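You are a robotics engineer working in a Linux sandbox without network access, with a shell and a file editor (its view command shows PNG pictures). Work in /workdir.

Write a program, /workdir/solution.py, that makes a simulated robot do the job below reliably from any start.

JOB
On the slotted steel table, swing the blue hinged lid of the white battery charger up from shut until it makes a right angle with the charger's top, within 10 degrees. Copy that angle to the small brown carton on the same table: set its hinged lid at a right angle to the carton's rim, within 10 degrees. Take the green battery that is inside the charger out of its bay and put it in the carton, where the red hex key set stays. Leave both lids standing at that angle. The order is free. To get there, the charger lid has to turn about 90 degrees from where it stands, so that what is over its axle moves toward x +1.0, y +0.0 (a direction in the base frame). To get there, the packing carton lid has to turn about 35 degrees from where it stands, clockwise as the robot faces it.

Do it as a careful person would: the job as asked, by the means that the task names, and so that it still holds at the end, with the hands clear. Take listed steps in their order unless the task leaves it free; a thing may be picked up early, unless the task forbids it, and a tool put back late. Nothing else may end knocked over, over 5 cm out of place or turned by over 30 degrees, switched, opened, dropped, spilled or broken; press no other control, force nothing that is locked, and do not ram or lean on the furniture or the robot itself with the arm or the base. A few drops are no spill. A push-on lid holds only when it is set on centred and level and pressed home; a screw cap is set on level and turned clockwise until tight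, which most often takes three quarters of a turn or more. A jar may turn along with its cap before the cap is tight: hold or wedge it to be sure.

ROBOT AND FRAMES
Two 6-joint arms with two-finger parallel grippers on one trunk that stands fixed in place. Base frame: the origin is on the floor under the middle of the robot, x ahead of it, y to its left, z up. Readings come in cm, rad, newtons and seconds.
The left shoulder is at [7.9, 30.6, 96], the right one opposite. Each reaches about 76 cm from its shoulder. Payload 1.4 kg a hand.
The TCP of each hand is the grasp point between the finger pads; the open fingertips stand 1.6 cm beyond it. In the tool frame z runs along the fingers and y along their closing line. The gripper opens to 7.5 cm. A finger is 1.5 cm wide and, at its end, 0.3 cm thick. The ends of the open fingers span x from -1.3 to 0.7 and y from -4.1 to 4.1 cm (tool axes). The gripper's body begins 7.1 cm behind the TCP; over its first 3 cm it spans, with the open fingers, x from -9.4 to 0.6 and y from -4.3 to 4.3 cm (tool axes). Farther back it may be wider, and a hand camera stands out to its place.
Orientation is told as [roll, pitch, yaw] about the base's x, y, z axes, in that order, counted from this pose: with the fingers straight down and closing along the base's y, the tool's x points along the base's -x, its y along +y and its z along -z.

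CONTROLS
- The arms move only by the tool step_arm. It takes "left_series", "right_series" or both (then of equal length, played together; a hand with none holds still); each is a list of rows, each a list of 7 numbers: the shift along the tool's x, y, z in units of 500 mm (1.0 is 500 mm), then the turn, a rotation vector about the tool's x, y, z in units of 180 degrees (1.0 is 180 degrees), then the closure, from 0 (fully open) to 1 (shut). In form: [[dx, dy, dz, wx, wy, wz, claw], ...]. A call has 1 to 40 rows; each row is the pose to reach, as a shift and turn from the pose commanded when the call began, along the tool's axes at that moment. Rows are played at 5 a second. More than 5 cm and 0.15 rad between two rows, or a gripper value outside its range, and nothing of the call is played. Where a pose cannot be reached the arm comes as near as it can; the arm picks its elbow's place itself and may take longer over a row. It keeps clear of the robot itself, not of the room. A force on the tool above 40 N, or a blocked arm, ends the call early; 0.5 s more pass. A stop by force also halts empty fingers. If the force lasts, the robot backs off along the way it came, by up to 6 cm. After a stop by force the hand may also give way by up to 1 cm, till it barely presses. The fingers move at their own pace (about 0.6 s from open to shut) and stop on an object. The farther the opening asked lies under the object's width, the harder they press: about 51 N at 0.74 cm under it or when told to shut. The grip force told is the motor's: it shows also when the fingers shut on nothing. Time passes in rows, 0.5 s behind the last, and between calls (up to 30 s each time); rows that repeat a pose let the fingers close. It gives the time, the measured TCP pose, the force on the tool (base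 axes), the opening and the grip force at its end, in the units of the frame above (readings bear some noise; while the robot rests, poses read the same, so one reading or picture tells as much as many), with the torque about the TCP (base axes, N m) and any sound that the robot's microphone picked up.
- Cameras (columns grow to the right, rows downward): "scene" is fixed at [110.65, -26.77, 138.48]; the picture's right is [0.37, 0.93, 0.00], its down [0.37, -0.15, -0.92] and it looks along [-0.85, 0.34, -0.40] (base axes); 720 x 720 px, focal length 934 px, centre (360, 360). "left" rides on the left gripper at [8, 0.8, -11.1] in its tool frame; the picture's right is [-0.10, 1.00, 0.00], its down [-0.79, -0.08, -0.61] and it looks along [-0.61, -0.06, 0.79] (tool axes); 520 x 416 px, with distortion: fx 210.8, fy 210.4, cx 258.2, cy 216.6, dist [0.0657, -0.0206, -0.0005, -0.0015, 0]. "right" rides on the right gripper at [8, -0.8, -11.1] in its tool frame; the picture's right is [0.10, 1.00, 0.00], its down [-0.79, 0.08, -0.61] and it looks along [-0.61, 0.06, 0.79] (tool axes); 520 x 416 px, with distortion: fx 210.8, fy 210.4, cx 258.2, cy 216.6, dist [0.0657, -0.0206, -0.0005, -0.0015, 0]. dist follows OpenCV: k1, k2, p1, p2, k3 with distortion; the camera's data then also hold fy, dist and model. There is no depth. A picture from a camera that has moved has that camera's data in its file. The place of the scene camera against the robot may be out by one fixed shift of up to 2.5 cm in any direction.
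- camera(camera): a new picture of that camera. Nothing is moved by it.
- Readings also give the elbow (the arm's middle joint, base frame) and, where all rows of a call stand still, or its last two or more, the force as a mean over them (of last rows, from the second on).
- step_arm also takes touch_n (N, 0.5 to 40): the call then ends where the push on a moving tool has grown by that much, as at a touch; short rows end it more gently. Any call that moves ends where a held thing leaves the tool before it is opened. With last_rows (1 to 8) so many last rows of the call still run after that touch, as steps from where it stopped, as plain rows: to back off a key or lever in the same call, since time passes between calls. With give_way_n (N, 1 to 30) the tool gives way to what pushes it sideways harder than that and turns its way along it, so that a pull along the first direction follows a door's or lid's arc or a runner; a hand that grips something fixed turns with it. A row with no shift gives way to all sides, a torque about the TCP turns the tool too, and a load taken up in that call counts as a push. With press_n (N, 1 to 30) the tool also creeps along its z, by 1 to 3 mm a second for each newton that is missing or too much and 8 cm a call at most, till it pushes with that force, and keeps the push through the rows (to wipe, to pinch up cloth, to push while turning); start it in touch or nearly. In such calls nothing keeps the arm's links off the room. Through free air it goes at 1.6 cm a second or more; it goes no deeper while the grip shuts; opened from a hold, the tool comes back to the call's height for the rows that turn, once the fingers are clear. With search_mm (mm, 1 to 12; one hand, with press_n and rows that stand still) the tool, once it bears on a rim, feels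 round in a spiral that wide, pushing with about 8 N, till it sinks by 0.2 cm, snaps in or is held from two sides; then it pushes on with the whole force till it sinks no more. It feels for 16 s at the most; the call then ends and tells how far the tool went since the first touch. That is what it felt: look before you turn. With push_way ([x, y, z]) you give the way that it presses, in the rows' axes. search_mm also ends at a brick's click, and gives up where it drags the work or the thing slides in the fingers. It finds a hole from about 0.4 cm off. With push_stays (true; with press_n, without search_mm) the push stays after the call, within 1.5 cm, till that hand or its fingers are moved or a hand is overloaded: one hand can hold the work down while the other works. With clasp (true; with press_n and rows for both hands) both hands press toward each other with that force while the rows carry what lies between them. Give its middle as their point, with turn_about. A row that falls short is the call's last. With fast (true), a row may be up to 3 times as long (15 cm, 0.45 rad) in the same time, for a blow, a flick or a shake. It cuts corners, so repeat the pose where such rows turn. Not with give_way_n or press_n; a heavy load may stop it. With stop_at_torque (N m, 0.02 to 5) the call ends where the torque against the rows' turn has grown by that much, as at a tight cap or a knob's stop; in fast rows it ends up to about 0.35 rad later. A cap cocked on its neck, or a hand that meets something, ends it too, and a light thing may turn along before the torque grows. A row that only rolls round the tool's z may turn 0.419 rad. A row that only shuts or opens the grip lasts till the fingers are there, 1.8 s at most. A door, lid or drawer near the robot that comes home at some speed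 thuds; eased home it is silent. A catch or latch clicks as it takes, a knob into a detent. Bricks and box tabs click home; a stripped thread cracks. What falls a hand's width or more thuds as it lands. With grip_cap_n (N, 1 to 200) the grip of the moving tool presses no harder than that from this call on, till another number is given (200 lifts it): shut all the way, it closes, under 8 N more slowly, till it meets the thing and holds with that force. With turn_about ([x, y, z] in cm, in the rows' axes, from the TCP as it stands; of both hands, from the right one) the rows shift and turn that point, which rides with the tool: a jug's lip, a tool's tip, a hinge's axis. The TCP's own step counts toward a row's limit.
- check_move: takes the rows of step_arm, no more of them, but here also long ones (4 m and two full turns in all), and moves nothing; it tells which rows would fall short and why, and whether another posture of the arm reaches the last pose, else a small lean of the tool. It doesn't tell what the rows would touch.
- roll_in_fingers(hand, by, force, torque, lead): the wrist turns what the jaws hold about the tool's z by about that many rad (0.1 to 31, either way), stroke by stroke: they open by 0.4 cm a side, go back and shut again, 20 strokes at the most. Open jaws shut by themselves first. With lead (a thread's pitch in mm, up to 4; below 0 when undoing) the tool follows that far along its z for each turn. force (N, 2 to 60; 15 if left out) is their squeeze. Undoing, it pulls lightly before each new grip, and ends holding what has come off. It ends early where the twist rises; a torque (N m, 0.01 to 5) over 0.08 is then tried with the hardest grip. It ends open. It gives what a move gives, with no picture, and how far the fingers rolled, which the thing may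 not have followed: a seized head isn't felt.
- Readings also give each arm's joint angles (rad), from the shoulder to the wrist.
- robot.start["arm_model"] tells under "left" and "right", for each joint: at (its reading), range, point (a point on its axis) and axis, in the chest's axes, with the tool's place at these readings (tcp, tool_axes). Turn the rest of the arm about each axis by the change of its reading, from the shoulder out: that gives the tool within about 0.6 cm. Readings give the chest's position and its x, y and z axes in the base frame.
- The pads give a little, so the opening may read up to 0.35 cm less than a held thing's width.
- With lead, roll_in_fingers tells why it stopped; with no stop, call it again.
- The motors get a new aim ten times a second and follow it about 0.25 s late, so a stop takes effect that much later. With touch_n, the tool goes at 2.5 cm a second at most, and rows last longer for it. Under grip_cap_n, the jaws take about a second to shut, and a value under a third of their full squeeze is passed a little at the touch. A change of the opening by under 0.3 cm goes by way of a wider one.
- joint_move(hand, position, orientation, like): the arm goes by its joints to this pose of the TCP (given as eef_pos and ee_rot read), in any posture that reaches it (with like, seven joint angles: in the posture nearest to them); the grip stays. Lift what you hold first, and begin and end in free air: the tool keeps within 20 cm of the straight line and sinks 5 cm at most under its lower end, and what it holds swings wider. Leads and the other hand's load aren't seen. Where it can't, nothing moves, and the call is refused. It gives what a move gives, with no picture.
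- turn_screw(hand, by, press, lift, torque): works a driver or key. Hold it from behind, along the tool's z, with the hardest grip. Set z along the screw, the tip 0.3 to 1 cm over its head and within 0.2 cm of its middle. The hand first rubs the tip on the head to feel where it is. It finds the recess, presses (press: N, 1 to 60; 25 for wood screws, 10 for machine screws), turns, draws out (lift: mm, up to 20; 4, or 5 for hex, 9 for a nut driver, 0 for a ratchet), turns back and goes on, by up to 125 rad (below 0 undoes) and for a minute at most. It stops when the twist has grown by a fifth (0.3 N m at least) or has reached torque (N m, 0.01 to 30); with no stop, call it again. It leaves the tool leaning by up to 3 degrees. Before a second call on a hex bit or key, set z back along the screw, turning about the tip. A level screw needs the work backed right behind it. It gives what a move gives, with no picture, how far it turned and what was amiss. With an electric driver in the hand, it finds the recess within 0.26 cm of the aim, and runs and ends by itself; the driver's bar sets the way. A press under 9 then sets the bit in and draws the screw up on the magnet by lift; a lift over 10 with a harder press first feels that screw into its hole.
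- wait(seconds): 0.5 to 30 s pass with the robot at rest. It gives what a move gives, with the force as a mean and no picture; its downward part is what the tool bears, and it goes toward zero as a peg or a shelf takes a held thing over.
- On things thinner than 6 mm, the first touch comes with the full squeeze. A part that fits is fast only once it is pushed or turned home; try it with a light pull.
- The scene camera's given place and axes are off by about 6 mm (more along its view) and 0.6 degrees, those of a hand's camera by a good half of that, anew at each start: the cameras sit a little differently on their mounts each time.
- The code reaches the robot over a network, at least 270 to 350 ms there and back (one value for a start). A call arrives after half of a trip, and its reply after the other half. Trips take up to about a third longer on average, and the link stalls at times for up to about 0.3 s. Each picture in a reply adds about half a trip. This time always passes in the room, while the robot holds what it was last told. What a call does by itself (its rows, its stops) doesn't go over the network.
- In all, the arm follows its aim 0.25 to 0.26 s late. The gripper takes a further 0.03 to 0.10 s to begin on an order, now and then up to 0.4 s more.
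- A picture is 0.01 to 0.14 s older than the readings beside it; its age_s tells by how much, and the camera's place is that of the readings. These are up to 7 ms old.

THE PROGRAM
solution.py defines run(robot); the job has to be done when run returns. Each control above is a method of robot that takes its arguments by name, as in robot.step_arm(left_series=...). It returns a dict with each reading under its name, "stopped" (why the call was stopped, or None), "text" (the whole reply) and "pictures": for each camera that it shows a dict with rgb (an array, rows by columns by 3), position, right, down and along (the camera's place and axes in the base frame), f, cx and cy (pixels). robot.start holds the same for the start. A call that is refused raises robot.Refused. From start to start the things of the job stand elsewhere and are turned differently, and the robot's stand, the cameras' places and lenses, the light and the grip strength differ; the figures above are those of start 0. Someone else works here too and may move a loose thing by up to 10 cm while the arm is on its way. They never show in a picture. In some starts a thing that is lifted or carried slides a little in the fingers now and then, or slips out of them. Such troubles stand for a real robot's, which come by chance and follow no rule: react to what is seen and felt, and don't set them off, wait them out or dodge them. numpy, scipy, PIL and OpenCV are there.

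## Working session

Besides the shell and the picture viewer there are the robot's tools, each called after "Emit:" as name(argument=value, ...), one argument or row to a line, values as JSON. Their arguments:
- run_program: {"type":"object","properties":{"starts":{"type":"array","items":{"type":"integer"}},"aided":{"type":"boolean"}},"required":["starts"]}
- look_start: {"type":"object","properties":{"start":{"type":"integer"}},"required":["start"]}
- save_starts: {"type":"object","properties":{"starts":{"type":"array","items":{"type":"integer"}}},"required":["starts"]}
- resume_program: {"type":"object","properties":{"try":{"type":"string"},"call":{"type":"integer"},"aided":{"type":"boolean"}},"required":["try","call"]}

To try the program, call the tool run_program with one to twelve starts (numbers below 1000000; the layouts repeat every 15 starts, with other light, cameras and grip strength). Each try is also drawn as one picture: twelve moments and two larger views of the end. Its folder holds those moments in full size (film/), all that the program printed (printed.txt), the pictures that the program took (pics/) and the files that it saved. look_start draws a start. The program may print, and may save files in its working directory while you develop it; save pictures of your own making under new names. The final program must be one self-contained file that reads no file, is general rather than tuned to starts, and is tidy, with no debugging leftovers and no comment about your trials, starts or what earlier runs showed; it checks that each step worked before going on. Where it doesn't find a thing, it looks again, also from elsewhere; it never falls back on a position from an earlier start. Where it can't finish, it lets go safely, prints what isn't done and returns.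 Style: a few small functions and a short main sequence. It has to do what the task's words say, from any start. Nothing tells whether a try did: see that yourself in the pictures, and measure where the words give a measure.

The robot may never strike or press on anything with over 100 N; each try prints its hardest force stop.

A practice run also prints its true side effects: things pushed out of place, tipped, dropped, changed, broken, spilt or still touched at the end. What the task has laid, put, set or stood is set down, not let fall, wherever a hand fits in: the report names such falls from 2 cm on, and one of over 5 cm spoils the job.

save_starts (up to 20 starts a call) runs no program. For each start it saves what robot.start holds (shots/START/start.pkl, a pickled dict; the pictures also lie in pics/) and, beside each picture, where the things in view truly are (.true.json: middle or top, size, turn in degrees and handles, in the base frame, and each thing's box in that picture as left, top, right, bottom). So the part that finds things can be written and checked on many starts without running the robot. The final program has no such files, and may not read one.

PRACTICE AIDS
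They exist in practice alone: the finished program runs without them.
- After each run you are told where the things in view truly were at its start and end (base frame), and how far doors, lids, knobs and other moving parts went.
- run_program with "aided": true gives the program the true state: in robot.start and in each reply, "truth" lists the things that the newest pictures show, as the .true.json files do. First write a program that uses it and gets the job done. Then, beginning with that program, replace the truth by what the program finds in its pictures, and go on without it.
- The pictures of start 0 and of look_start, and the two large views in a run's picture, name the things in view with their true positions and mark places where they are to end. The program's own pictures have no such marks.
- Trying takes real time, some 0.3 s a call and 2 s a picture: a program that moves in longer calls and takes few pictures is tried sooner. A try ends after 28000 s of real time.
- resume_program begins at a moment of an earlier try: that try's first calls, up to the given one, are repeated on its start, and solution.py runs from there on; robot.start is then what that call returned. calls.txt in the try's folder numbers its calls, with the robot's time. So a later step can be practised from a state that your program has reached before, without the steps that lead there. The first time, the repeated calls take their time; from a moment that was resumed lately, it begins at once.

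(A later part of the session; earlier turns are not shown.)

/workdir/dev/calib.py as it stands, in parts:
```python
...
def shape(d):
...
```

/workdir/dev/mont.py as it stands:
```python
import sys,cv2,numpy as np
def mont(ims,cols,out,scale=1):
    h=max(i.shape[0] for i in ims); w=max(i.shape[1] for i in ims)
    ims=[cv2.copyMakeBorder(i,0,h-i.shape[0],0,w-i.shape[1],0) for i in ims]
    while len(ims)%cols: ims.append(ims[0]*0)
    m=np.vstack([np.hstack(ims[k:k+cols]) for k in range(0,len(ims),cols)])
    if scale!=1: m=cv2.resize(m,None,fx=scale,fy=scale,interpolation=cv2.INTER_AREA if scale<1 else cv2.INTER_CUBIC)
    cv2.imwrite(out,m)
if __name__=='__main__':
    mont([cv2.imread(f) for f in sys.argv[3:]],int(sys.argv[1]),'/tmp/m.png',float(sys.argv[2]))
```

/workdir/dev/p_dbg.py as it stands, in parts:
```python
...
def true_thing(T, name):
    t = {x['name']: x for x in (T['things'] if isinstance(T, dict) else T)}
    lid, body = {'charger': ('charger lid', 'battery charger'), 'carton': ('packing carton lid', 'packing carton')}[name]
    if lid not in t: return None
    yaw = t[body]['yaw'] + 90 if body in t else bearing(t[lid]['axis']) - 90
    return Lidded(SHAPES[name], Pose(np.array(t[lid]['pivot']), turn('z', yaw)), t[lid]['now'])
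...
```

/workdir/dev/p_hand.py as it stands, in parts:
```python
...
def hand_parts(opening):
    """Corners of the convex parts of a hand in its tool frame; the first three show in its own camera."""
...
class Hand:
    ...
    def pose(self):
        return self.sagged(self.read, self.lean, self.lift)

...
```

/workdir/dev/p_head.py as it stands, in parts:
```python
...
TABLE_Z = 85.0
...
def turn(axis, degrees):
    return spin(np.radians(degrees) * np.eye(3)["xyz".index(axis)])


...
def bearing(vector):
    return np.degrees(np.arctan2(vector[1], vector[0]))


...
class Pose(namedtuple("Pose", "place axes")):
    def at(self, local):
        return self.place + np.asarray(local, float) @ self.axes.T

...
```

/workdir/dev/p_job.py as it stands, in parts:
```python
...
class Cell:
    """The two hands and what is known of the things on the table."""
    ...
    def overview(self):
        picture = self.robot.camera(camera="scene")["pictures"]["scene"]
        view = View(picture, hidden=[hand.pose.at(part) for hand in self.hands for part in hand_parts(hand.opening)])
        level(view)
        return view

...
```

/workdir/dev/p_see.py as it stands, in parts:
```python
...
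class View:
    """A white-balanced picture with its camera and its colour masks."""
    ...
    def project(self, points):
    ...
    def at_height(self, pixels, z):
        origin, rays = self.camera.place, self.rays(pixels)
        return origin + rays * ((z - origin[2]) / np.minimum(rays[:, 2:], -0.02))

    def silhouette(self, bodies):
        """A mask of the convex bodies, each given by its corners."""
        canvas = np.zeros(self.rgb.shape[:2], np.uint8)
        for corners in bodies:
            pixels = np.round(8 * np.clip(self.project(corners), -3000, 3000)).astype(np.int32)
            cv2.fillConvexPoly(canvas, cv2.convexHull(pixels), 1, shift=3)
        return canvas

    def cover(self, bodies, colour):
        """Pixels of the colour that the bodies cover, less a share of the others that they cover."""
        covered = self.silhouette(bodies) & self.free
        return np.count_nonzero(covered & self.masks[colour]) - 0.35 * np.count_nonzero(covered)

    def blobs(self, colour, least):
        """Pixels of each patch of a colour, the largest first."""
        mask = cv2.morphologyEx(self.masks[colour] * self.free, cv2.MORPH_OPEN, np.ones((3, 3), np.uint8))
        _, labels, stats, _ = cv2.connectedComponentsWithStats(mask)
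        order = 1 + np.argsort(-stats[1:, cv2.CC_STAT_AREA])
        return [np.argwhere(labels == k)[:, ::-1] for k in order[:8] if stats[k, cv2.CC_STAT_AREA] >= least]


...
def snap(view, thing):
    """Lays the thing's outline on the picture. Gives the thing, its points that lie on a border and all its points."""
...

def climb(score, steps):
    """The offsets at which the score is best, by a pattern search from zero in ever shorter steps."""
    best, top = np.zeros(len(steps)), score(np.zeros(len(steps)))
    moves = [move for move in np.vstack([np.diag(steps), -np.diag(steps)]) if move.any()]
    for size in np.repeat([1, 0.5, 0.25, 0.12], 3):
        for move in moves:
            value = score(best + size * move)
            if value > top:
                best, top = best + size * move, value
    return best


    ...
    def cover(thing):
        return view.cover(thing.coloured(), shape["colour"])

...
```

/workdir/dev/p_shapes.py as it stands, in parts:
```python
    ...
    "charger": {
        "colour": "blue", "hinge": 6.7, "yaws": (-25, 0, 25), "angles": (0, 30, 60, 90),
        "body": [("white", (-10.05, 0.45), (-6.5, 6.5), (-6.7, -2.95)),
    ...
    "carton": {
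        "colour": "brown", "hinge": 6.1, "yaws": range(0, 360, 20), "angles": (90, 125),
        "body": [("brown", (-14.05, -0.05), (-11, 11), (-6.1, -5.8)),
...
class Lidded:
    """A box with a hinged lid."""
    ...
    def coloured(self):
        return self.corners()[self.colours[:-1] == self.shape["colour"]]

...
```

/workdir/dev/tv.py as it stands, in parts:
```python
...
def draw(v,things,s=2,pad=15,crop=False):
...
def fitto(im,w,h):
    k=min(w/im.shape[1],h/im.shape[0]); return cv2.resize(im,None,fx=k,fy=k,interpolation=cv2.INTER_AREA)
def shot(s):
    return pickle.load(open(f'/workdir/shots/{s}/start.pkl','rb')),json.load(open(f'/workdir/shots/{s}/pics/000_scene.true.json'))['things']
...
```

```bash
        if r['stopped'] or 'reach' in r['text']: print('   !!', r['stopped'], [l for l in r['text'].split('\n') if 'reach' in l])
        for l in r['text'].split('\n'):
            if 'sound' in l or 'heard' in l: print('   ..', l)
        return r
    def __getattr__(s, k): return getattr(s.r, k)
def wrap(cls, name, after):
    f = getattr(cls, name)
    def g(self, *a, **k):
        out = f(self, *a, **k); after(self, out, *a, **k); return out
    setattr(cls, name, g)
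def keep(view, **more):
    view.n = LAST['n']
    LOG.append(dict(n=LAST['n'], cam=LAST['cam'], pic=LAST['reply']['pictures'][LAST['cam']], truth=LAST['reply'].get('truth'), camera=tuple(view.camera), free=view.free, fits=[], **more))
def after_look(h, view):
    keep(view, pose=tuple(h.pose), opening=h.opening)
    print(f"#{LAST['n']} t={LAST.get('t')} look {h.side} at", h.pose.place, 'lean', np.degrees(spin_of(h.lean)), 'sag', h.pose.place - h.read.place)
def after_sight(c, thing, name, view):
    T = LOG[-1]['truth'] and true_thing(LOG[-1]['truth'], name)
    if not thing: print(f"#{view.n}   {LOG[-1]['cam']} {name} NOT SEEN"); return
    _, hits, count = snap(view, thing)
    LOG[-1]['fits'].append((name, tuple(thing.pose), thing.angle))
    s = f"#{view.n}   {LOG[-1]['cam']} {name} {thing.pose.place} yaw {bearing(thing.pose.axes[:, 0]):.1f} angle {thing.angle:.1f} {hits}/{count}"
    if T: s += f"  | true {T.pose.place} yaw {bearing(T.pose.axes[:, 0]):.1f} angle {T.angle}"
    print(s)
def after_move(h, out, poses, pace, free=True):
    r = LAST['step']
    print(f"#{LAST['n']} t={LAST['t']} move {h.side} pace {pace} to", poses[-1].place, 'err', h.pose.place - poses[-1].place, 'F', r[h.side + '_ft_force'], 'open', h.opening)
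wrap(Hand, 'look', after_look); wrap(Cell, 'overview', lambda c, v: keep(v)); wrap(Cell, 'sight', after_sight); wrap(Hand, 'move', after_move)
wrap(Hand, 'grip', lambda h, out, *a: print(f"#{LAST['n']} grip {h.side}", a, '->', h.opening, LAST['step'][h.side + '_gripper_force']))
wrap(Cell, 'choose', lambda c, out, *a, **k: print('   chose', out[0].side, out[1]))
_run = run
def run(robot):
    try: _run(Spy(robot))
    except Exception: print(traceback.format_exc())
    finally: pickle.dump(LOG, open('log.pkl', 'wb'))
E
cat > mk.sh <<'E'
#!/bin/sh
cd /workdir/dev
cat p_head.py p_shapes.py p_see.py p_hand.py p_job.py > clean.py
if [ "$1" = final ]; then cp clean.py ../solution.py; else cat clean.py p_dbg.py $2 > ../solution.py; fi
python3 -m py_compile ../solution.py; wc -l clean.py
E
chmod +x mk.sh; ./mk.sh
cat > tv.py <<'E'
import pickle,json,glob,sys,time
exec(open('/workdir/dev/clean.py').read())
from mont import mont
np.set_printoptions(precision=2,suppress=True,linewidth=170)
src=open('/workdir/dev/p_dbg.py').read(); exec(src[src.index('def true_thing'):src.index('class Spy')])
def draw(v,things,s=2,pad=15,crop=False):
    im=np.clip(v.rgb,0,255).astype(np.uint8)[:,:,::-1]
    im=cv2.resize(im,None,fx=s,fy=s,interpolation=cv2.INTER_CUBIC); allp=[]
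    for th in things:
        pts,n,c,_=outline(v,th)
        if not len(pts): continue
        px=v.project(pts); o=borders(v,px,n,c,3); allp.append(px)
        for p,nn,oo in zip(px,n,o):
            cv2.circle(im,tuple(np.round((p+.5)*s-.5).astype(int)),2,(0,0,255) if not abs(oo)<1.2 else (0,255,0),-1)
    if crop and allp:
        a=np.vstack(allp); lo=np.maximum(a.min(0)-pad,0)*s; hi=(a.max(0)+pad)*s
        im=im[int(lo[1]):int(hi[1]),int(lo[0]):int(hi[0])]
    return im
def fitto(im,w,h):
    k=min(w/im.shape[1],h/im.shape[0]); return cv2.resize(im,None,fx=k,fy=k,interpolation=cv2.INTER_AREA)
def shot(s):
    return pickle.load(open(f'/workdir/shots/{s}/start.pkl','rb')),json.load(open(f'/workdir/shots/{s}/pics/000_scene.true.json'))['things']
def runlog(k): return pickle.load(open(glob.glob(f'/workdir/runs/{int(k):03d}_*/log.pkl')[0],'rb'))
def lview(e):
    v=View(e['pic'],Pose(*e['camera'])); v.free=e['free']; return v
def lfits(e): return [Lidded(SHAPES[n],Pose(*p),a) for n,p,a in e['fits']]
E
cat > show.py <<'E'
from tv import *
L=runlog(sys.argv[1]); want=[int(a) for a in sys.argv[2:]]; ims=[]
for e in L:
    if (e['n'] in want) if want else e['cam']!='scene':
        im=fitto(draw(lview(e),lfits(e)),*((780,624) if want and len(want)<=4 else (470,376))); cv2.putText(im,f"#{e['n']}",(4,18),0,.6,(0,255,255),2); ims.append(im)
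mont(ims,2 if want and len(want)<=4 else 4,'/tmp/m.png')
E
cat > t1.py <<'E'
from tv import *
class Fake:
    def __init__(s,st): s.start=st
    def camera(s,camera): return s.start
for s in range(35):
    st,T=shot(s); t0=time.time(); c=Cell(Fake(st)); t1=time.time()
    v=c.overview(); out=[]
    for n in SHAPES:
        th=c.sight(n,v); tr=true_thing(T,n)
        out+=[n,th.pose.place-tr.pose.place,round((bearing(th.pose.axes[:,0])-bearing(tr.pose.axes[:,0])+180)%360-180,1),round(th.angle-tr.angle,1),'%d/%d'%snap(v,th)[1:]] if th else [n,None]
    print(s,*out,round(t1-t0,1),round(time.time()-t1,1),c.hands[0].mount.place)
E
python3 t1.py
```

```text
715 clean.py
0 charger [1.11 0.88 0.02] 0.2 0.6 103/115 carton [0.93 0.95 0.12] 0.1 0.1 263/275 0.6 7.3 [  8.01  -0.44 -10.72]
1 charger [-0.07  1.38 -0.02] 0.2 1.2 88/97 carton [-0.42  1.46  0.1 ] -0.1 -0.1 291/306 0.5 7.2 [  8.28  -0.6  -11.33]
2 charger [1.02 0.82 0.03] -0.4 0.4 76/86 carton None 0.5 6.1 [  8.26  -0.92 -11.17]
3 charger [0.62 0.04 0.02] 0.2 0.5 75/100 carton [0.38 0.1  0.02] -0.3 -0.8 242/264 0.5 6.9 [  8.24  -0.67 -11.05]
4 charger [-0.24 -0.45  0.05] 0.0 0.6 82/94 carton [-0.45 -0.32  0.14] 0.5 -0.5 247/264 0.4 6.5 [  8.54  -1.05 -11.21]
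5 charger [1.5  0.35 0.03] 0.0 1.4 76/78 carton [ 1.19  0.62 -0.01] -0.1 -1.1 151/204 0.5 5.2 [  7.96  -0.84 -10.82]
6 charger [-0.83  0.05  0.08] 0.4 1.7 106/115 carton None 0.4 6.7 [  8.17  -0.8  -11.4 ]
7 charger [ 0.37 -0.29  0.07] -0.0 1.2 93/101 carton [-0.04  0.14 -0.04] 0.3 0.1 221/259 0.3 6.7 [  7.7   -0.74 -11.15]
8 charger [ 0.54 -0.43  0.04] 0.8 1.2 123/139 carton [ 0.14 -0.17  0.06] 0.1 -0.6 226/239 0.5 7.6 [  7.74  -0.82 -10.53]
9 charger [-0.48 -0.14  0.03] -0.1 1.4 71/77 carton [-0.77 -0.11  0.13] -0.2 -0.4 225/231 0.5 6.3 [  7.94  -0.53 -10.62]
10 charger [-0.49  0.06  0.02] 0.1 1.7 63/96 carton [-0.68  0.22  0.12] 0.5 -0.6 251/262 0.4 6.3 [  7.94  -0.56 -10.82]
11 charger [-0.06  0.31  0.06] 0.2 1.9 75/88 carton [-0.22  0.84 -0.08] -0.6 -0.8 192/215 0.4 5.9 [  8.16  -0.77 -11.22]
12 charger [ 0.01 -0.37  0.02] -0.0 0.2 55/56 carton [ 8.47 -7.4  -0.01] -88.3 -5.6 127/276 0.4 7.0 [  7.87  -0.47 -11.02]
13 charger [-0.67  0.32  0.01] -0.3 0.4 61/86 carton None 0.4 6.4 [  7.46  -0.71 -10.41]
14 charger [ 0.84 -0.16  0.06] -0.3 0.4 95/106 carton None 0.4 6.8 [  8.48  -0.95 -11.28]
15 charger [ 0.53 -0.5   0.05] -0.0 1.3 74/84 carton [ 0.26 -0.28  0.1 ] -0.2 -0.5 239/270 0.5 7.1 [  8.36  -0.99 -11.13]
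16 charger [-0.65  0.28  0.05] 0.3 0.5 67/80 carton [-0.93  0.45  0.08] -0.3 -0.4 212/240 0.4 6.6 [  8.18  -0.83 -10.69]
17 charger [ 1.09 -0.94  0.06] -0.1 1.0 93/103 carton [ 0.81 -0.72  0.11] 0.4 -1.3 220/229 0.4 6.5 [  7.25  -0.25 -10.48]
18 charger [-0.28  0.22  0.  ] -0.1 0.2 76/84 carton [-0.44  0.24  0.09] -0.5 -0.2 311/326 0.4 6.4 [  8.06  -0.78 -11.45]
19 charger [ 0.04 -0.44  0.06] 0.2 0.4 93/94 carton [-0.22 -0.44  0.13] 0.3 -0.3 296/303 0.4 6.7 [  7.92  -0.73 -10.96]
20 charger [ 0.53 -0.66  0.03] 0.1 1.8 75/80 carton [ 0.14 -0.43 -0.02] -0.1 -0.1 206/248 0.5 6.6 [  7.58  -0.37 -10.32]
21 charger [-0.14  0.08  0.09] 0.3 1.6 79/87 carton [-0.32  0.53  0.04] -0.2 -0.6 187/237 0.4 6.7 [  8.06  -1.24 -11.3 ]
22 charger [-1.15  0.43  0.07] 0.1 1.5 87/92 carton [-1.42  0.75  0.07] 0.2 -0.4 220/269 0.5 6.4 [  8.44  -0.66 -11.79]
23 charger [-0.42 -0.27  0.04] 0.5 0.2 94/103 carton [-0.79  0.02  0.05] 0.2 -1.0 199/225 0.4 6.2 [  8.02  -0.64 -10.82]
24 charger [1.38 0.12 0.03] 0.2 0.6 86/98 carton [1.08 0.14 0.11] -0.2 -0.6 286/300 0.5 7.3 [  8.83  -0.92 -11.51]
25 charger [0.6  0.65 0.01] 0.1 0.4 66/91 carton [ 0.26  0.85 -0.04] 0.6 -0.3 227/243 0.4 6.1 [  8.39  -0.8  -11.55]
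26 charger [-0.14 -0.38  0.06] 0.1 1.5 71/80 carton [-0.38  0.42 -0.08] -0.3 -0.1 179/220 0.3 5.8 [  7.64  -0.9  -10.61]
27 charger [-1.19  0.38  0.04] 0.1 1.8 75/84 carton None 0.3 5.7 [  8.03  -0.48 -10.8 ]
28 charger [-1.04  0.58  0.02] -0.0 0.3 63/76 carton [-1.19  0.67  0.13] 0.4 -0.8 203/220 0.3 5.3 [  8.17  -0.68 -11.22]
29 charger [-0.91  0.2   0.01] 0.2 1.0 74/97 carton [-1.17  0.3   0.06] 0.4 -0.2 202/218 0.3 4.7 [  8.04  -0.57 -11.15]
30 charger [-0.66  0.76  0.02] -0.5 0.4 64/84 carton [-0.88  0.83  0.08] -0.1 0.1 215/235 0.3 4.1 [  8.03  -0.87 -11.51]
31 charger [-0.17 -0.53  0.02] 0.4 1.3 60/62 carton [-0.41 -0.31  0.09] -0.1 -0.3 192/199 0.3 4.7 [  7.89  -0.93 -11.16]
32 charger [ 0.58 -0.5   0.04] 0.2 1.4 81/95 carton None 0.3 5.4 [  8.42  -0.98 -11.53]
33 charger [ 0.09  0.61 -0.01] -0.2 0.7 76/97 carton [-0.02  0.81  0.18] -0.4 -0.4 259/283 0.4 6.9 [  7.55  -0.93 -10.37]
34 charger [0.02 0.36 0.03] 0.0 0.3 72/89 carton [-0.13  0.4   0.16] 0.3 -0.3 281/291 0.4 5.7 [  7.84  -0.82 -11.09]
```

```bash
cd /workdir/dev; cat > t2.py <<'E'
from tv import *
class Fake:
    def __init__(s,st): s.start=st
    def camera(s,camera): return s.start
ims=[]
for s in (2,6,12,13,14,27,32,5):
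    st,T=shot(s); c=Cell(Fake(st)); v=c.overview(); tr=true_thing(T,'carton')
    im=draw(v,[snap(v,tr)[0]],1); im[v.masks['brown']]=im[v.masks['brown']]//2+np.array([0,0,127],np.uint8); im[v.free==0]//=2
    print(s,[(len(b),v.at_height(b.mean(0),90)[0]) for b in v.blobs('brown',200)],snap(v,tr)[1:],v.cover(snap(v,tr)[0].coloured(),'brown'))
    ims.append(fitto(im,470,470))
mont(ims,4,'/tmp/m.png')
E
python3 t2.py
```

```text
2 [(30807, array([53.21, 21.26, 90.  ])), (225, array([50.73, 17.29, 90.  ]))] (np.int64(197), 214) 18614.6
6 [(22696, array([51.33, -0.5 , 90.  ]))] (np.int64(194), 203) 13124.45
12 [(24820, array([48.22, 13.42, 90.  ])), (247, array([45.18, 11.09, 90.  ]))] (np.int64(168), 195) 14681.900000000001
13 [(28484, array([50.27,  9.89, 90.  ]))] (np.int64(190), 207) 16764.95
14 [(24561, array([57.64,  5.98, 90.  ])), (274, array([51.98,  7.65, 90.  ]))] (np.int64(191), 198) 14324.5
27 [(35023, array([46.02, 14.52, 90.  ])), (220, array([42.83, 10.44, 90.  ]))] (np.int64(201), 212) 21460.050000000003
32 [(31117, array([52.61, 19.45, 90.  ]))] (np.int64(203), 209) 19210.45
5 [(19908, array([52.86, -2.74, 90.  ]))] (np.int64(151), 204) 11086.650000000001
```

View /tmp/m.png

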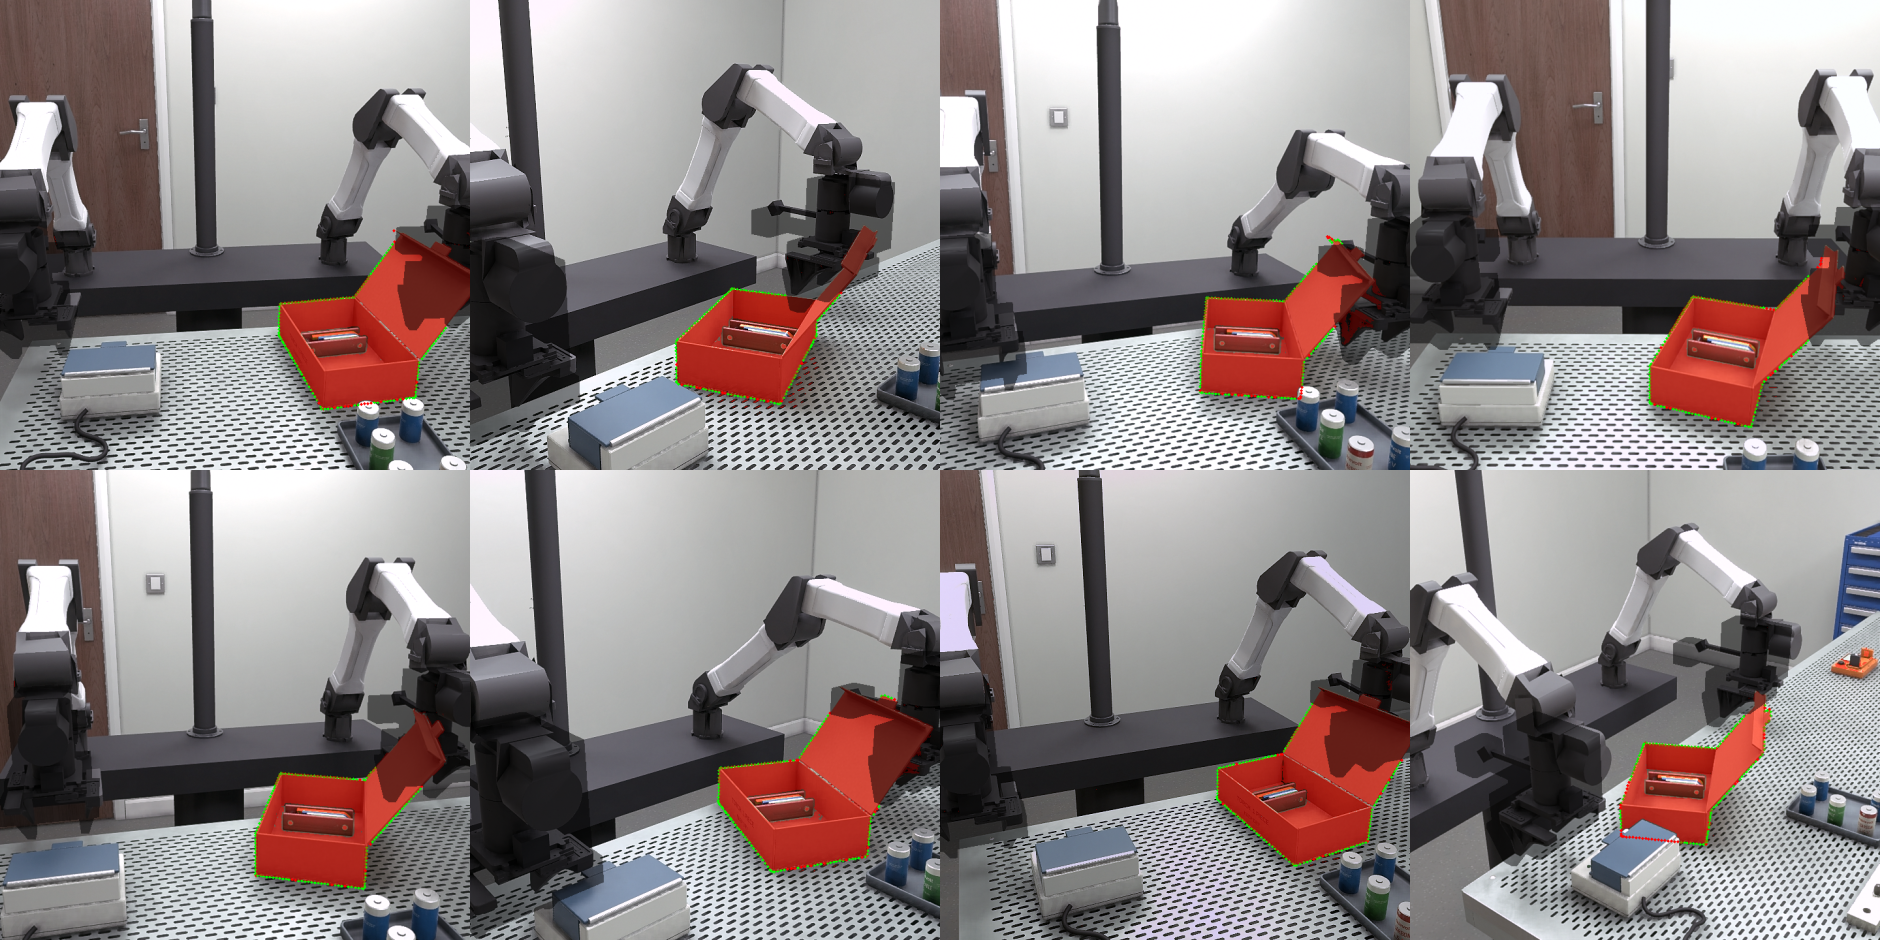

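```bash
cd /workdir/dev; python3 - <<'E'
s=open('p_see.py').read()
a=s.index('    def silhouette'); b=s.index('    def blobs')
s=s[:a]+'''    def silhouette(self, bodies, shrink=1):
        """A mask of the convex bodies, each given by its corners."""
        canvas = np.zeros(self.rgb[::shrink, ::shrink].shape[:2], np.uint8)
        for corners in bodies:
            pixels = np.round(8 / shrink * np.clip(self.project(corners), -3000, 3000)).astype(np.int32)
            cv2.fillConvexPoly(canvas, cv2.convexHull(pixels), 1, shift=3)
        return canvas

    def cover(self, bodies, colour, shrink=1):
        """Pixels of the colour that the bodies cover, less a share of the others that they cover."""
        covered = self.silhouette(bodies, shrink) & self.free[::shrink, ::shrink]
        return np.count_nonzero(covered & self.masks[colour][::shrink, ::shrink]) - 0.45 * np.count_nonzero(covered)

'''+s[b:]
a=s.index('def climb')
s=s[:a]+'''def climb(score, start, steps, sizes=(1, 1, 0.5, 0.5, 0.25, 0.25, 0.12)):
    """The numbers with the best score, by a pattern search from the start in ever shorter steps."""
    best, top = np.array(start, float), score(start)
    for size, move in itertools.product(sizes, np.vstack([np.diag(steps), -np.diag(steps)])):
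        while move.any() and (value := score(best + size * move)) > top:
            best, top = best + size * move, value
    return best


def in_workspace(place):
    return 28 < place[0] < 82 and abs(place[1]) < 50


def find(view, shape, guess=None):
    """The thing of this shape, near the guess or else anywhere on the table; None if it does not show."""
    def resting(numbers):
        x, y, yaw, angle = numbers
        return Lidded(shape, Pose((x, y, TABLE_Z) - turn("z", yaw) @ shape["foot"], turn("z", yaw)), angle)

    def cover(numbers):
        return view.cover(resting(numbers).coloured(), shape["colour"], 3)

    if guess:
        seeds = [(*guess.pose.at(shape["foot"])[:2], bearing(guess.pose.axes[:, 0]), guess.angle)]
    else:
        spots = [view.at_height(blob.mean(0), TABLE_Z + 6)[0, :2] for blob in view.blobs(shape["colour"], 400)]
        choices = itertools.product(filter(in_workspace, spots), shape["yaws"], shape["angles"])
        seeds = [climb(cover, (*spot, yaw, angle), (3, 3, 0, 0), (1, 0.5)) for spot, yaw, angle in choices]
        seeds = sorted(seeds, key=cover)[-4:]
    tries = seeds[-1:] + [climb(cover, seed, (1.5, 1.5, 6, 10)) for seed in seeds]
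    fits = [snap(view, resting(numbers)) for numbers in tries]
    fits = [(hits - 0.3 * count, thing) for thing, hits, count in fits if hits > max(25, 0.5 * count)]
    return max(fits, key=lambda fit: fit[0])[1] if fits else None
'''
open('p_see.py','w').write(s)
s=open('p_shapes.py').read().replace('"hinge": 6.7','"foot": (-4, 0, -6.7)').replace('"hinge": 6.1','"foot": (-5, 0, -6.1)').replace('range(0, 360, 20)','range(0, 360, 24)').replace('(0, 30, 60, 90)','(0, 45, 90)')
open('p_shapes.py','w').write(s)
s=open('p_job.py').read().replace('''        picture = self.robot.camera(camera="scene")["pictures"]["scene"]
        view = View(picture, hidden=[hand.pose.at(part) for hand in self.hands for part in hand_parts(hand.opening)])
''','''        view = View(self.robot.camera(camera="scene")["pictures"]["scene"])
''')
open('p_job.py','w').write(s)
E
./mk.sh; python3 --version; python3 t1.py
```

```text
710 clean.py
Python 3.13.15
0 charger [1.11 0.87 0.03] 0.2 0.6 103/115 carton [0.9  0.96 0.11] 0.0 0.1 282/303 0.5 5.9 [  8.01  -0.44 -10.72]
1 charger [ 0.    1.44 -0.  ] 0.3 1.4 104/114 carton [-0.39  1.58  0.07] -0.1 0.1 333/352 0.5 5.8 [  8.28  -0.6  -11.33]
2 charger [1.04 0.79 0.05] -0.6 0.5 77/87 carton [0.71 0.95 0.1 ] 0.4 -0.5 244/261 0.5 5.7 [  8.26  -0.92 -11.17]
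3 charger [0.62 0.03 0.01] 0.2 0.5 76/100 carton [0.44 0.03 0.14] -0.4 -0.8 318/340 0.4 5.7 [  8.24  -0.67 -11.05]
4 charger [-0.24 -0.27  0.05] 0.1 0.6 84/92 carton [-0.36 -0.18  0.23] 0.5 -0.3 279/298 0.5 6.2 [  8.54  -1.05 -11.21]
5 charger [1.48 0.34 0.02] 0.0 1.3 77/78 carton [1.17 0.59 0.02] -0.1 -0.6 160/223 0.4 5.3 [  7.96  -0.84 -10.82]
6 charger [-0.82  0.06  0.08] 0.4 1.7 106/115 carton [-1.1   0.37  0.08] -0.1 -0.4 259/278 0.5 5.7 [  8.17  -0.8  -11.4 ]
7 charger [ 0.26 -0.31  0.07] 0.0 1.4 94/101 carton [-0.17  0.11  0.01] 0.4 0.2 256/301 0.5 5.9 [  7.7   -0.74 -11.15]
8 charger [ 0.56 -0.37  0.05] 0.1 1.0 87/95 carton [ 0.18 -0.19  0.09] 0.1 -0.5 267/291 0.5 5.9 [  7.74  -0.82 -10.53]
9 charger [-0.48 -0.14  0.03] -0.1 1.4 71/77 carton [-0.77 -0.11  0.13] -0.2 -0.4 225/231 0.5 6.6 [  7.94  -0.53 -10.62]
10 charger [-0.49  0.05  0.02] 0.2 1.8 64/96 carton [-0.7   0.22  0.11] 0.5 -0.4 266/279 0.5 5.6 [  7.94  -0.56 -10.82]
11 charger [-0.02  0.28  0.1 ] 0.3 1.3 89/93 carton [-0.18  0.83 -0.08] -0.5 -0.6 189/256 0.4 4.8 [  8.16  -0.77 -11.22]
12 charger [ 0.02 -0.43  0.03] 0.2 0.2 77/81 carton [-0.2  -0.26  0.08] -0.0 -0.4 211/241 0.3 3.9 [  7.87  -0.47 -11.02]
13 charger [-0.68  0.31 -0.  ] -0.3 0.4 68/89 carton [-0.81  0.56  0.15] 0.4 -0.3 238/253 0.3 5.3 [  7.46  -0.71 -10.41]
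14 charger [ 0.84 -0.17  0.07] -0.3 0.4 95/106 carton [ 0.56 -0.04  0.13] 0.2 -0.3 248/258 0.4 6.0 [  8.48  -0.95 -11.28]
15 charger [ 0.49 -0.48  0.05] -0.0 1.4 71/84 carton [ 0.22 -0.3   0.12] -0.2 -0.1 270/319 0.5 5.8 [  8.36  -0.99 -11.13]
16 charger [-0.65  0.25  0.05] 0.2 0.5 72/91 carton [-0.95  0.42  0.06] -0.3 -0.4 237/264 0.5 5.9 [  8.18  -0.83 -10.69]
17 charger [ 1.06 -0.95  0.06] -0.1 1.0 93/103 carton [ 0.78 -0.75  0.12] 0.5 -0.2 257/268 0.4 6.6 [  7.25  -0.25 -10.48]
18 charger [-0.19  0.25  0.04] -0.0 0.3 88/93 carton [-0.44  0.24  0.09] -0.5 -0.2 311/327 0.5 6.4 [  8.06  -0.78 -11.45]
19 charger [ 0.01 -0.43  0.04] 0.0 0.4 93/94 carton [-0.21 -0.41  0.13] 0.3 -0.3 296/303 0.6 7.4 [  7.92  -0.73 -10.96]
20 charger [ 0.52 -0.67  0.01] 0.1 2.0 78/80 carton [ 0.13 -0.47 -0.01] -0.1 -0.1 215/259 0.5 6.5 [  7.58  -0.37 -10.32]
21 charger [-0.14  0.14  0.06] 0.2 2.2 69/86 carton [-0.26  0.55  0.06] -0.5 -1.2 212/303 0.4 5.2 [  8.06  -1.24 -11.3 ]
22 charger [-1.17  0.43  0.07] 0.2 1.4 88/93 carton [-1.42  0.68  0.1 ] 0.2 -0.4 259/305 0.5 5.6 [  8.44  -0.66 -11.79]
23 charger [-0.42 -0.27  0.04] 0.5 0.2 94/103 carton [-0.76  0.    0.06] 0.1 -0.6 237/280 0.5 7.0 [  8.02  -0.64 -10.82]
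24 charger [1.39 0.13 0.03] 0.2 0.5 87/98 carton [1.1  0.15 0.13] -0.1 -0.5 309/326 0.5 6.6 [  8.83  -0.92 -11.51]
25 charger [0.61 0.65 0.02] 0.2 0.4 66/91 carton [ 0.28  0.83 -0.02] 0.6 -0.3 240/254 0.4 4.8 [  8.39  -0.8  -11.55]
26 charger [-0.26 -0.35  0.05] 0.2 1.8 68/80 carton [-0.53  0.48 -0.09] -0.2 0.0 204/259 0.5 5.6 [  7.64  -0.9  -10.61]
27 charger [-1.19  0.4   0.05] -0.1 0.7 106/110 carton [-1.35  0.62  0.16] 0.0 -0.4 260/284 0.5 6.8 [  8.03  -0.48 -10.8 ]
28 charger [-0.97  0.58  0.04] 0.1 0.3 74/86 carton [-1.18  0.66  0.14] 0.4 -0.4 236/259 0.5 6.3 [  8.17  -0.68 -11.22]
29 charger [-0.92  0.21  0.01] 0.2 1.0 76/97 carton [-1.13  0.26  0.17] 0.3 -0.5 267/285 0.4 6.0 [  8.04  -0.57 -11.15]
30 charger [-0.64  0.76  0.02] -0.4 0.4 67/88 carton [-0.87  0.84  0.09] -0.2 -0.2 247/261 0.5 4.4 [  8.03  -0.87 -11.51]
31 charger [-0.15 -0.56  0.03] 0.4 1.1 76/81 carton [-0.39 -0.34  0.12] -0.1 -0.2 220/229 0.3 3.5 [  7.89  -0.93 -11.16]
32 charger [ 0.57 -0.5   0.04] 0.2 1.4 81/95 carton [ 0.09 -0.23 -0.03] 0.7 -0.2 242/253 0.3 3.7 [  8.42  -0.98 -11.53]
33 charger [ 0.09  0.61 -0.01] -0.2 0.7 75/97 carton [-0.03  0.81  0.17] -0.4 -0.3 286/308 0.3 4.0 [  7.55  -0.93 -10.37]
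34 charger [0.05 0.37 0.04] 0.1 0.4 77/93 carton [-0.15  0.39  0.14] 0.3 -0.3 284/295 0.3 3.9 [  7.84  -0.82 -11.09]
```

Emit:
run_program(
  starts=[14],
  aided=true,
)

```text
start 14: the program ran to its end; ended at 122 s after 52 calls; force stops 0; side effects: none; picture: runs/006_start14/film.png
truly, at the start (base frame, cm): charger lid middle [61.0, -27.0, 91.2], turned to 0.1 degrees (shut 0.0, open 105.0); packing carton lid middle [56.3, 17.5, 97.6], turned to 125.0 degrees (shut 0.0, open 125.0); packing carton middle [51.4, 7.2, 88.0], turned -26.0 degrees; battery charger middle [60.2, -27.0, 88.2], turned -90.0 degrees; hex key set middle [48.0, 8.8, 86.7], turned -114.0 degrees; battery charger cord middle [72.9, -30.9, 86.5]; alkaline battery middle [74.3, 10.8, 87.9], turned -140.0 degrees; alkaline battery middle [74.3, 5.1, 87.9], turned -115.0 degrees; battery charger plug middle [82.9, -35.0, 87.1], turned -90.0 degrees
truly, at the end (base frame, cm): charger lid middle [65.0, -26.6, 94.4], turned to 49.1 degrees (shut 0.0, open 105.0); packing carton lid middle [56.3, 17.5, 97.6], turned to 125.0 degrees (shut 0.0, open 125.0); rechargeable battery middle [64.0, -23.6, 88.7], turned -93.0 degrees; packing carton middle [51.4, 7.2, 88.0], turned -26.0 degrees; battery charger middle [63.4, -26.6, 88.2], turned -91.0 degrees; hex key set middle [48.0, 8.8, 86.7], turned -114.0 degrees; alkaline battery middle [74.3, 5.1, 87.9], turned -115.0 degrees; alkaline battery middle [74.3, 10.8, 87.9], turned -140.0 degrees; blackened torch bulb middle [91.5, -10.0, 86.9], turned -90.0 degrees; rechargeable battery middle [79.5, 4.9, 87.9], turned -65.0 degrees; bulb rack middle [91.5, -8.0, 85.8], turned -90.0 degrees; torch bulb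 middle [91.5, -6.0, 86.9], turned -90.0 degrees; zinc carbon battery middle [84.7, 4.7, 87.9], turned -15.0 degrees; battery tray middle [79.5, 8.0, 85.8], turned -88.0 degrees; torch bulb middle [91.5, -2.0, 86.9], turned -90.0 degrees
truly, parts that move: charger lid turns from 0 (shut) to 105 (open) degrees: 0.1 at the start, 0.1 to 65.5 on the way, 49.1 at the end; packing carton lid turns from 0 (shut) to 125 (open) degrees: 125 at the start, 125 to 125 on the way, 125 at the end; second sprung charger contact slides from 0 (shut) to 2 (open) mm: -0 at the start, -0 to -0 on the way, -0 at the end; first sprung charger contact slides from 0 (shut) to 2 (open) mm: -0 at the start, -0 to -0 on the way, -0 at the end
0.2   0.1  -0.03] F [4.1, 0.4, 2.3] open 5.99
#42 t=94.7 look right at [ 57.36 -27.35 104.18] lean [-3.21  6.28  0.07] sag [-1.88 -0.98 -2.23]
#42   right charger NOT SEEN
#43   scene charger [ 68.07 -26.74  91.62] yaw -1.0 angle 83.4 105/161  | true [ 68.1 -26.7  91.7] yaw -1.0 angle 49.1
#43   scene carton [54.94 13.46 91.24] yaw 64.3 angle 124.7 244/257  | true [54.4 13.5 91.1] yaw 64.0 angle 125.0
#44 t=102.5 move right pace 2.5 to [ 59.96 -26.58 104.23] err [ 0.36 -0.05  0.12] F [-5.0, -0.9, -2.9] open 5.99
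#45 t=102.5 look right at [ 60.36 -26.59 104.48] lean [-3.18  6.14  0.18] sag [-1.78 -0.91 -2.15]
#45   right charger NOT SEEN
#46   scene charger [ 68.69 -26.86  91.77] yaw -1.2 angle 48.5 115/124  | true [ 68.1 -26.7  91.7] yaw -1.0 angle 49.1
#46   scene carton [54.93 13.46 91.24] yaw 64.3 angle 124.7 245/257  | true [54.4 13.5 91.1] yaw 64.0 angle 125.0
#47 t=111.1 move right pace 2.5 to [ 56.21 -26.61 102.21] err [ 0.13 -0.28 -0.2 ] F [4.5, -0.2, 1.5] open 5.99
#48 t=111.1 look right at [ 56.35 -26.92 101.89] lean [-3.21  6.1   0.12] sag [-1.7  -0.9  -2.32]
#48   right charger [ 66.4  -27.4   91.69] yaw -1.6 angle 47.3 30/38  | true [ 68.1 -26.7  91.7] yaw -1.0 angle 49.1
#49 t=116.5 move right pace 2.5 to [ 53.79 -27.04 102.01] err [-0.03 -0.06  0.19] F [5.1, -0.1, 1.8] open 5.99
#50 t=116.5 look right at [ 53.73 -27.09 102.09] lean [-3.24  6.2   0.2 ] sag [-1.7  -0.88 -2.45]
#50   right charger [ 68.78 -26.96  91.71] yaw -2.4 angle 41.7 26/47  | true [ 68.1 -26.7  91.7] yaw -1.0 angle 49.1
#51 t=121.0 move right pace 2.5 to [ 55.61 -26.41 101.44] err [0.16 0.07 0.17] F [-8.9, -2.4, -3.9] open 5.99
#52 t=121.0 look right at [ 55.81 -26.42 101.71] lean [-3.34  6.06  0.06] sag [-1.62 -0.93 -2.38]
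#52   right charger [ 68.49 -26.24  91.7 ] yaw 2.9 angle 42.3 22/34  | true [ 68.1 -26.7  91.7] yaw -1.0 angle 49.1
Traceback (most recent call last):
  File "solution.py", line 761, in run
    try: _run(Spy(robot))
         ~~~~^^^^^^^^^^^^
  File "solution.py", line 703, in run
    stand_lid(cell, "charger")
    ~~~~~~~~~^^^^^^^^^^^^^^^^^
  File "solution.py", line 646, in stand_lid
    thing, _ = cell.approach(hand, name, lambda thing: hold_pose(hold, thing, thing.angle).back(8))
               ~~~~~~~~~~~~~^^^^^^^^^^^^^^^^^^^^^^^^^^^^^^^^^^^^^^^^^^^^^^^^^^^^^^^^^^^^^^^^^^^^^^^
  File "solution.py", line 605, in approach
    raise Trouble(f"the {hand.side} hand does not find the {name}")
<run_path>.Trouble: the right hand does not find the charger
```

```bash
cd /workdir/dev; head -62 ../runs/006_start14/printed.txt; python3 show.py 6
```

```text
#1   scene charger [ 65.83 -27.16  91.76] yaw -0.3 angle 0.5 94/106  | true [ 65.  -27.   91.7] yaw 0.0 angle 0.1
#1   scene carton [54.96 13.46 91.24] yaw 64.2 angle 124.7 246/258  | true [54.4 13.5 91.1] yaw 64.0 angle 125.0
#2   scene charger [ 65.87 -27.17  91.78] yaw -0.4 angle 0.6 98/106  | true [ 65.  -27.   91.7] yaw 0.0 angle 0.1
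#2   scene carton [54.94 13.46 91.22] yaw 64.2 angle 124.7 244/257  | true [54.4 13.5 91.1] yaw 64.0 angle 125.0
   chose right Hold(spot=(-7.45, 0, 0.1), yaw=0, tilt=52, follow=0.08888888888888889, wide=6.0, narrow=0.0)
#3 grip right (6.0,) -> 6.0 0.1
#4 t=15.7 move right pace 2.5 to [ 50.45 -27.08  96.15] err [-0.05  0.01  0.12] F [2.0, 0.2, -1.0] open 6.0
#5 t=15.7 look right at [ 48.61 -27.96  93.97] lean [-3.17  6.17  0.12] sag [-1.79 -0.89 -2.3 ]
#5   right charger [ 61.39 -27.3   91.65] yaw 1.0 angle 4.2 62/80  | true [ 65.  -27.   91.7] yaw 0.0 angle 0.1
#6 t=19.1 move right pace 2.5 to [ 46.02 -27.56  96.54] err [0.06 0.01 0.01] F [4.2, -0.2, 0.9] open 6.0
#7 t=19.1 look right at [ 46.13 -27.64  96.55] lean [-3.29  6.01 -0.04] sag [-1.53 -0.86 -2.54]
#7   right charger [ 62.9  -27.67  91.69] yaw 0.5 angle 0.8 54/66  | true [ 65.  -27.   91.7] yaw 0.0 angle 0.1
#8 t=22.4 move right pace 2.5 to [ 47.49 -27.81  96.09] err [-0.2   0.07 -0.26] F [-3.8, 0.8, -1.1] open 6.0
#9 t=22.4 look right at [ 47.3  -27.72  95.91] lean [-3.29  5.94  0.03] sag [-1.53 -0.85 -2.45]
#9   right charger [ 63.01 -27.81  91.7 ] yaw 0.0 angle 0.5 56/69  | true [ 65.  -27.   91.7] yaw 0.0 angle 0.1
#10 t=25.9 move right pace 2.5 to [ 51.06 -27.81  94.06] err [ 0.22 -0.37  0.26] F [-4.1, -0.7, 1.1] open 6.0
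#11 t=25.9 look right at [ 51.26 -28.13  94.43] lean [-3.01  6.   -0.02] sag [-1.52 -0.78 -2.35]
#11   right charger [ 63.07 -27.69  91.56] yaw -0.2 angle 1.2 71/87  | true [ 65.  -27.   91.7] yaw 0.0 angle 0.1
#12 t=29.3 move right pace 1.0 to [ 54.58 -27.67  92.02] err [-0.19 -0.01 -0.08] F [-3.9, -0.3, 1.3] open 6.0
#13 t=30.7 move right pace 1.0 to [ 54.58 -27.67  92.02] err [0.07 0.01 0.04] F [-3.8, 0.1, -0.4] open 6.0
#14 grip right (0.0, 12) -> 3.57 14.4
#15 t=39.9 move right pace 0.6 to [ 62.16 -27.69  99.35] err [-1.18  0.11 -1.03] F [-8.3, -0.4, -0.1] open 3.57
#16 grip right (6.0,) -> 5.96 0.2
#17 t=44.1 move right pace 1.5 to [ 57.28 -27.55 103.31] err [ 0.02 -0.06  0.01] F [5.3, -0.5, 1.2] open 5.96
#18 t=46.0 move right pace 2.5 to [ 55.85 -27.67 104.27] err [-0.07  0.13  0.2 ] F [2.5, -0.7, 1.0] open 5.96
#19 t=46.0 look right at [ 55.73 -27.54 104.48] lean [-3.13  6.17  0.14] sag [-1.85 -0.91 -2.12]
#19   right charger [ 64.72 -27.41  91.71] yaw -1.9 angle 66.1 57/78  | true [ 67.1 -26.8  91.7] yaw -2.0 angle 65.1
#20 t=49.6 move right pace 2.5 to [ 54.31 -27.06 103.56] err [-0.14 -0.05 -0.34] F [8.5, 0.6, 3.1] open 5.96
#21 t=49.6 look right at [ 54.21 -27.08 103.12] lean [-3.18  6.04  0.27] sag [-1.77 -0.87 -2.22]
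#21   right charger [ 64.82 -27.3   91.68] yaw -1.8 angle 65.5 57/79  | true [ 67.1 -26.8  91.7] yaw -2.0 angle 65.1
#22 t=53.0 move right pace 2.5 to [ 57.56 -27.07 101.14] err [0.06 0.07 0.08] F [-4.8, -0.1, -2.0] open 5.96
#23 t=53.0 look right at [ 57.57 -27.   101.33] lean [-3.24  6.22  0.35] sag [-1.78 -0.85 -2.14]
#23   right charger [ 64.83 -27.53  91.7 ] yaw -1.6 angle 65.7 69/83  | true [ 67.1 -26.8  91.7] yaw -2.0 angle 65.1
#24 t=56.8 move right pace 1.0 to [ 60.84 -27.42  98.83] err [-0.07 -0.    0.08] F [-5.9, 0.1, -0.4] open 5.96
#25 grip right (0.0, 12) -> 3.57 14.0
#26 t=63.0 move right pace 0.6 to [ 63.93 -27.51  99.49] err [-0.9  -0.16 -0.15] F [-9.5, 0.0, 0.4] open 3.6
#27 grip right (6.0,) -> 5.99 0.0
#28 t=67.2 move right pace 1.5 to [ 58.96 -27.45 103.72] err [0.03 0.03 0.01] F [5.3, 0.7, 1.4] open 5.99
#29 t=69.1 move right pace 2.5 to [ 57.62 -27.33 104.42] err [-0.15  0.1  -0.21] F [5.3, 0.0, 1.9] open 5.99
#30 t=69.1 look right at [ 57.44 -27.31 104.05] lean [-3.26  6.32  0.09] sag [-1.89 -0.97 -2.23]
#30   right charger [ 64.84 -27.5   91.72] yaw -1.9 angle 52.5 49/65  | true [ 67.2 -26.8  91.7] yaw -1.0 angle 51.8
#31 t=72.8 move right pace 2.5 to [ 52.78 -27.1  102.53] err [-0.07 -0.19  0.12] F [4.2, -0.1, 1.4] open 5.99
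#32 t=72.8 look right at [ 52.75 -27.28 102.61] lean [-3.31  6.23  0.17] sag [-1.75 -0.91 -2.37]
#32   right charger [ 65.22 -27.37  91.79] yaw -0.7 angle 49.9 56/74  | true [ 67.2 -26.8  91.7] yaw -1.0 angle 51.8
#33 t=76.3 move right pace 2.5 to [ 56.18 -27.26 100.09] err [ 0.33 -0.06  0.11] F [1.6, 0.2, 1.5] open 5.99
#34 t=76.3 look right at [ 56.6  -27.23 100.42] lean [-3.08  5.92  0.25] sag [-1.63 -0.8  -2.21]
#34   right charger [ 64.88 -27.47  91.66] yaw -0.9 angle 51.9 54/88  | true [ 67.2 -26.8  91.7] yaw -1.0 angle 51.8
#35 t=79.6 move right pace 1.0 to [ 59.33 -27.38  97.86] err [-0.13  0.07  0.05] F [-7.9, -0.3, -2.3] open 5.99
#36 t=80.8 move right pace 1.0 to [ 59.33 -27.38  97.86] err [ 0.03 -0.02  0.04] F [-4.9, 0.3, -0.9] open 5.99
#37 grip right (0.0, 12) -> 3.58 14.5
#38 t=88.7 move right pace 0.6 to [ 63.97 -27.45  99.45] err [-0.9   0.04 -0.48] F [-6.2, -0.9, 0.7] open 3.58
#39 grip right (6.0,) -> 5.99 0.1
#40 t=92.8 move right pace 1.5 to [ 59.22 -27.49 103.45] err [ 0.02 -0.21 -0.36] F [6.6, -0.4, 2.0] open 5.99
#41 t=94.7 move right pace 2.5 to [ 57.67 -27.35 104.38] err [-0.2   0.1  -0.03] F [4.1, 0.4, 2.3] open 5.99
#42 t=94.7 look right at [ 57.36 -27.35 104.18] lean [-3.21  6.28  0.07] sag [-1.88 -0.98 -2.23]
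#42   right charger NOT SEEN
#43   scene charger [ 68.07 -26.74  91.62] yaw -1.0 angle 83.4 105/161  | true [ 68.1 -26.7  91.7] yaw -1.0 angle 49.1
#43   scene carton [54.94 13.46 91.24] yaw 64.3 angle 124.7 244/257  | true [54.4 13.5 91.1] yaw 64.0 angle 125.0
#44 t=102.5 move right pace 2.5 to [ 59.96 -26.58 104.23] err [ 0.36 -0.05  0.12] F [-5.0, -0.9, -2.9] open 5.99
#45 t=102.5 look right at [ 60.36 -26.59 104.48] lean [-3.18  6.14  0.18] sag [-1.78 -0.91 -2.15]
#45   right charger NOT SEEN
#46   scene charger [ 68.69 -26.86  91.77] yaw -1.2 angle 48.5 115/124  | true [ 68.1 -26.7  91.7] yaw -1.0 angle 49.1
```

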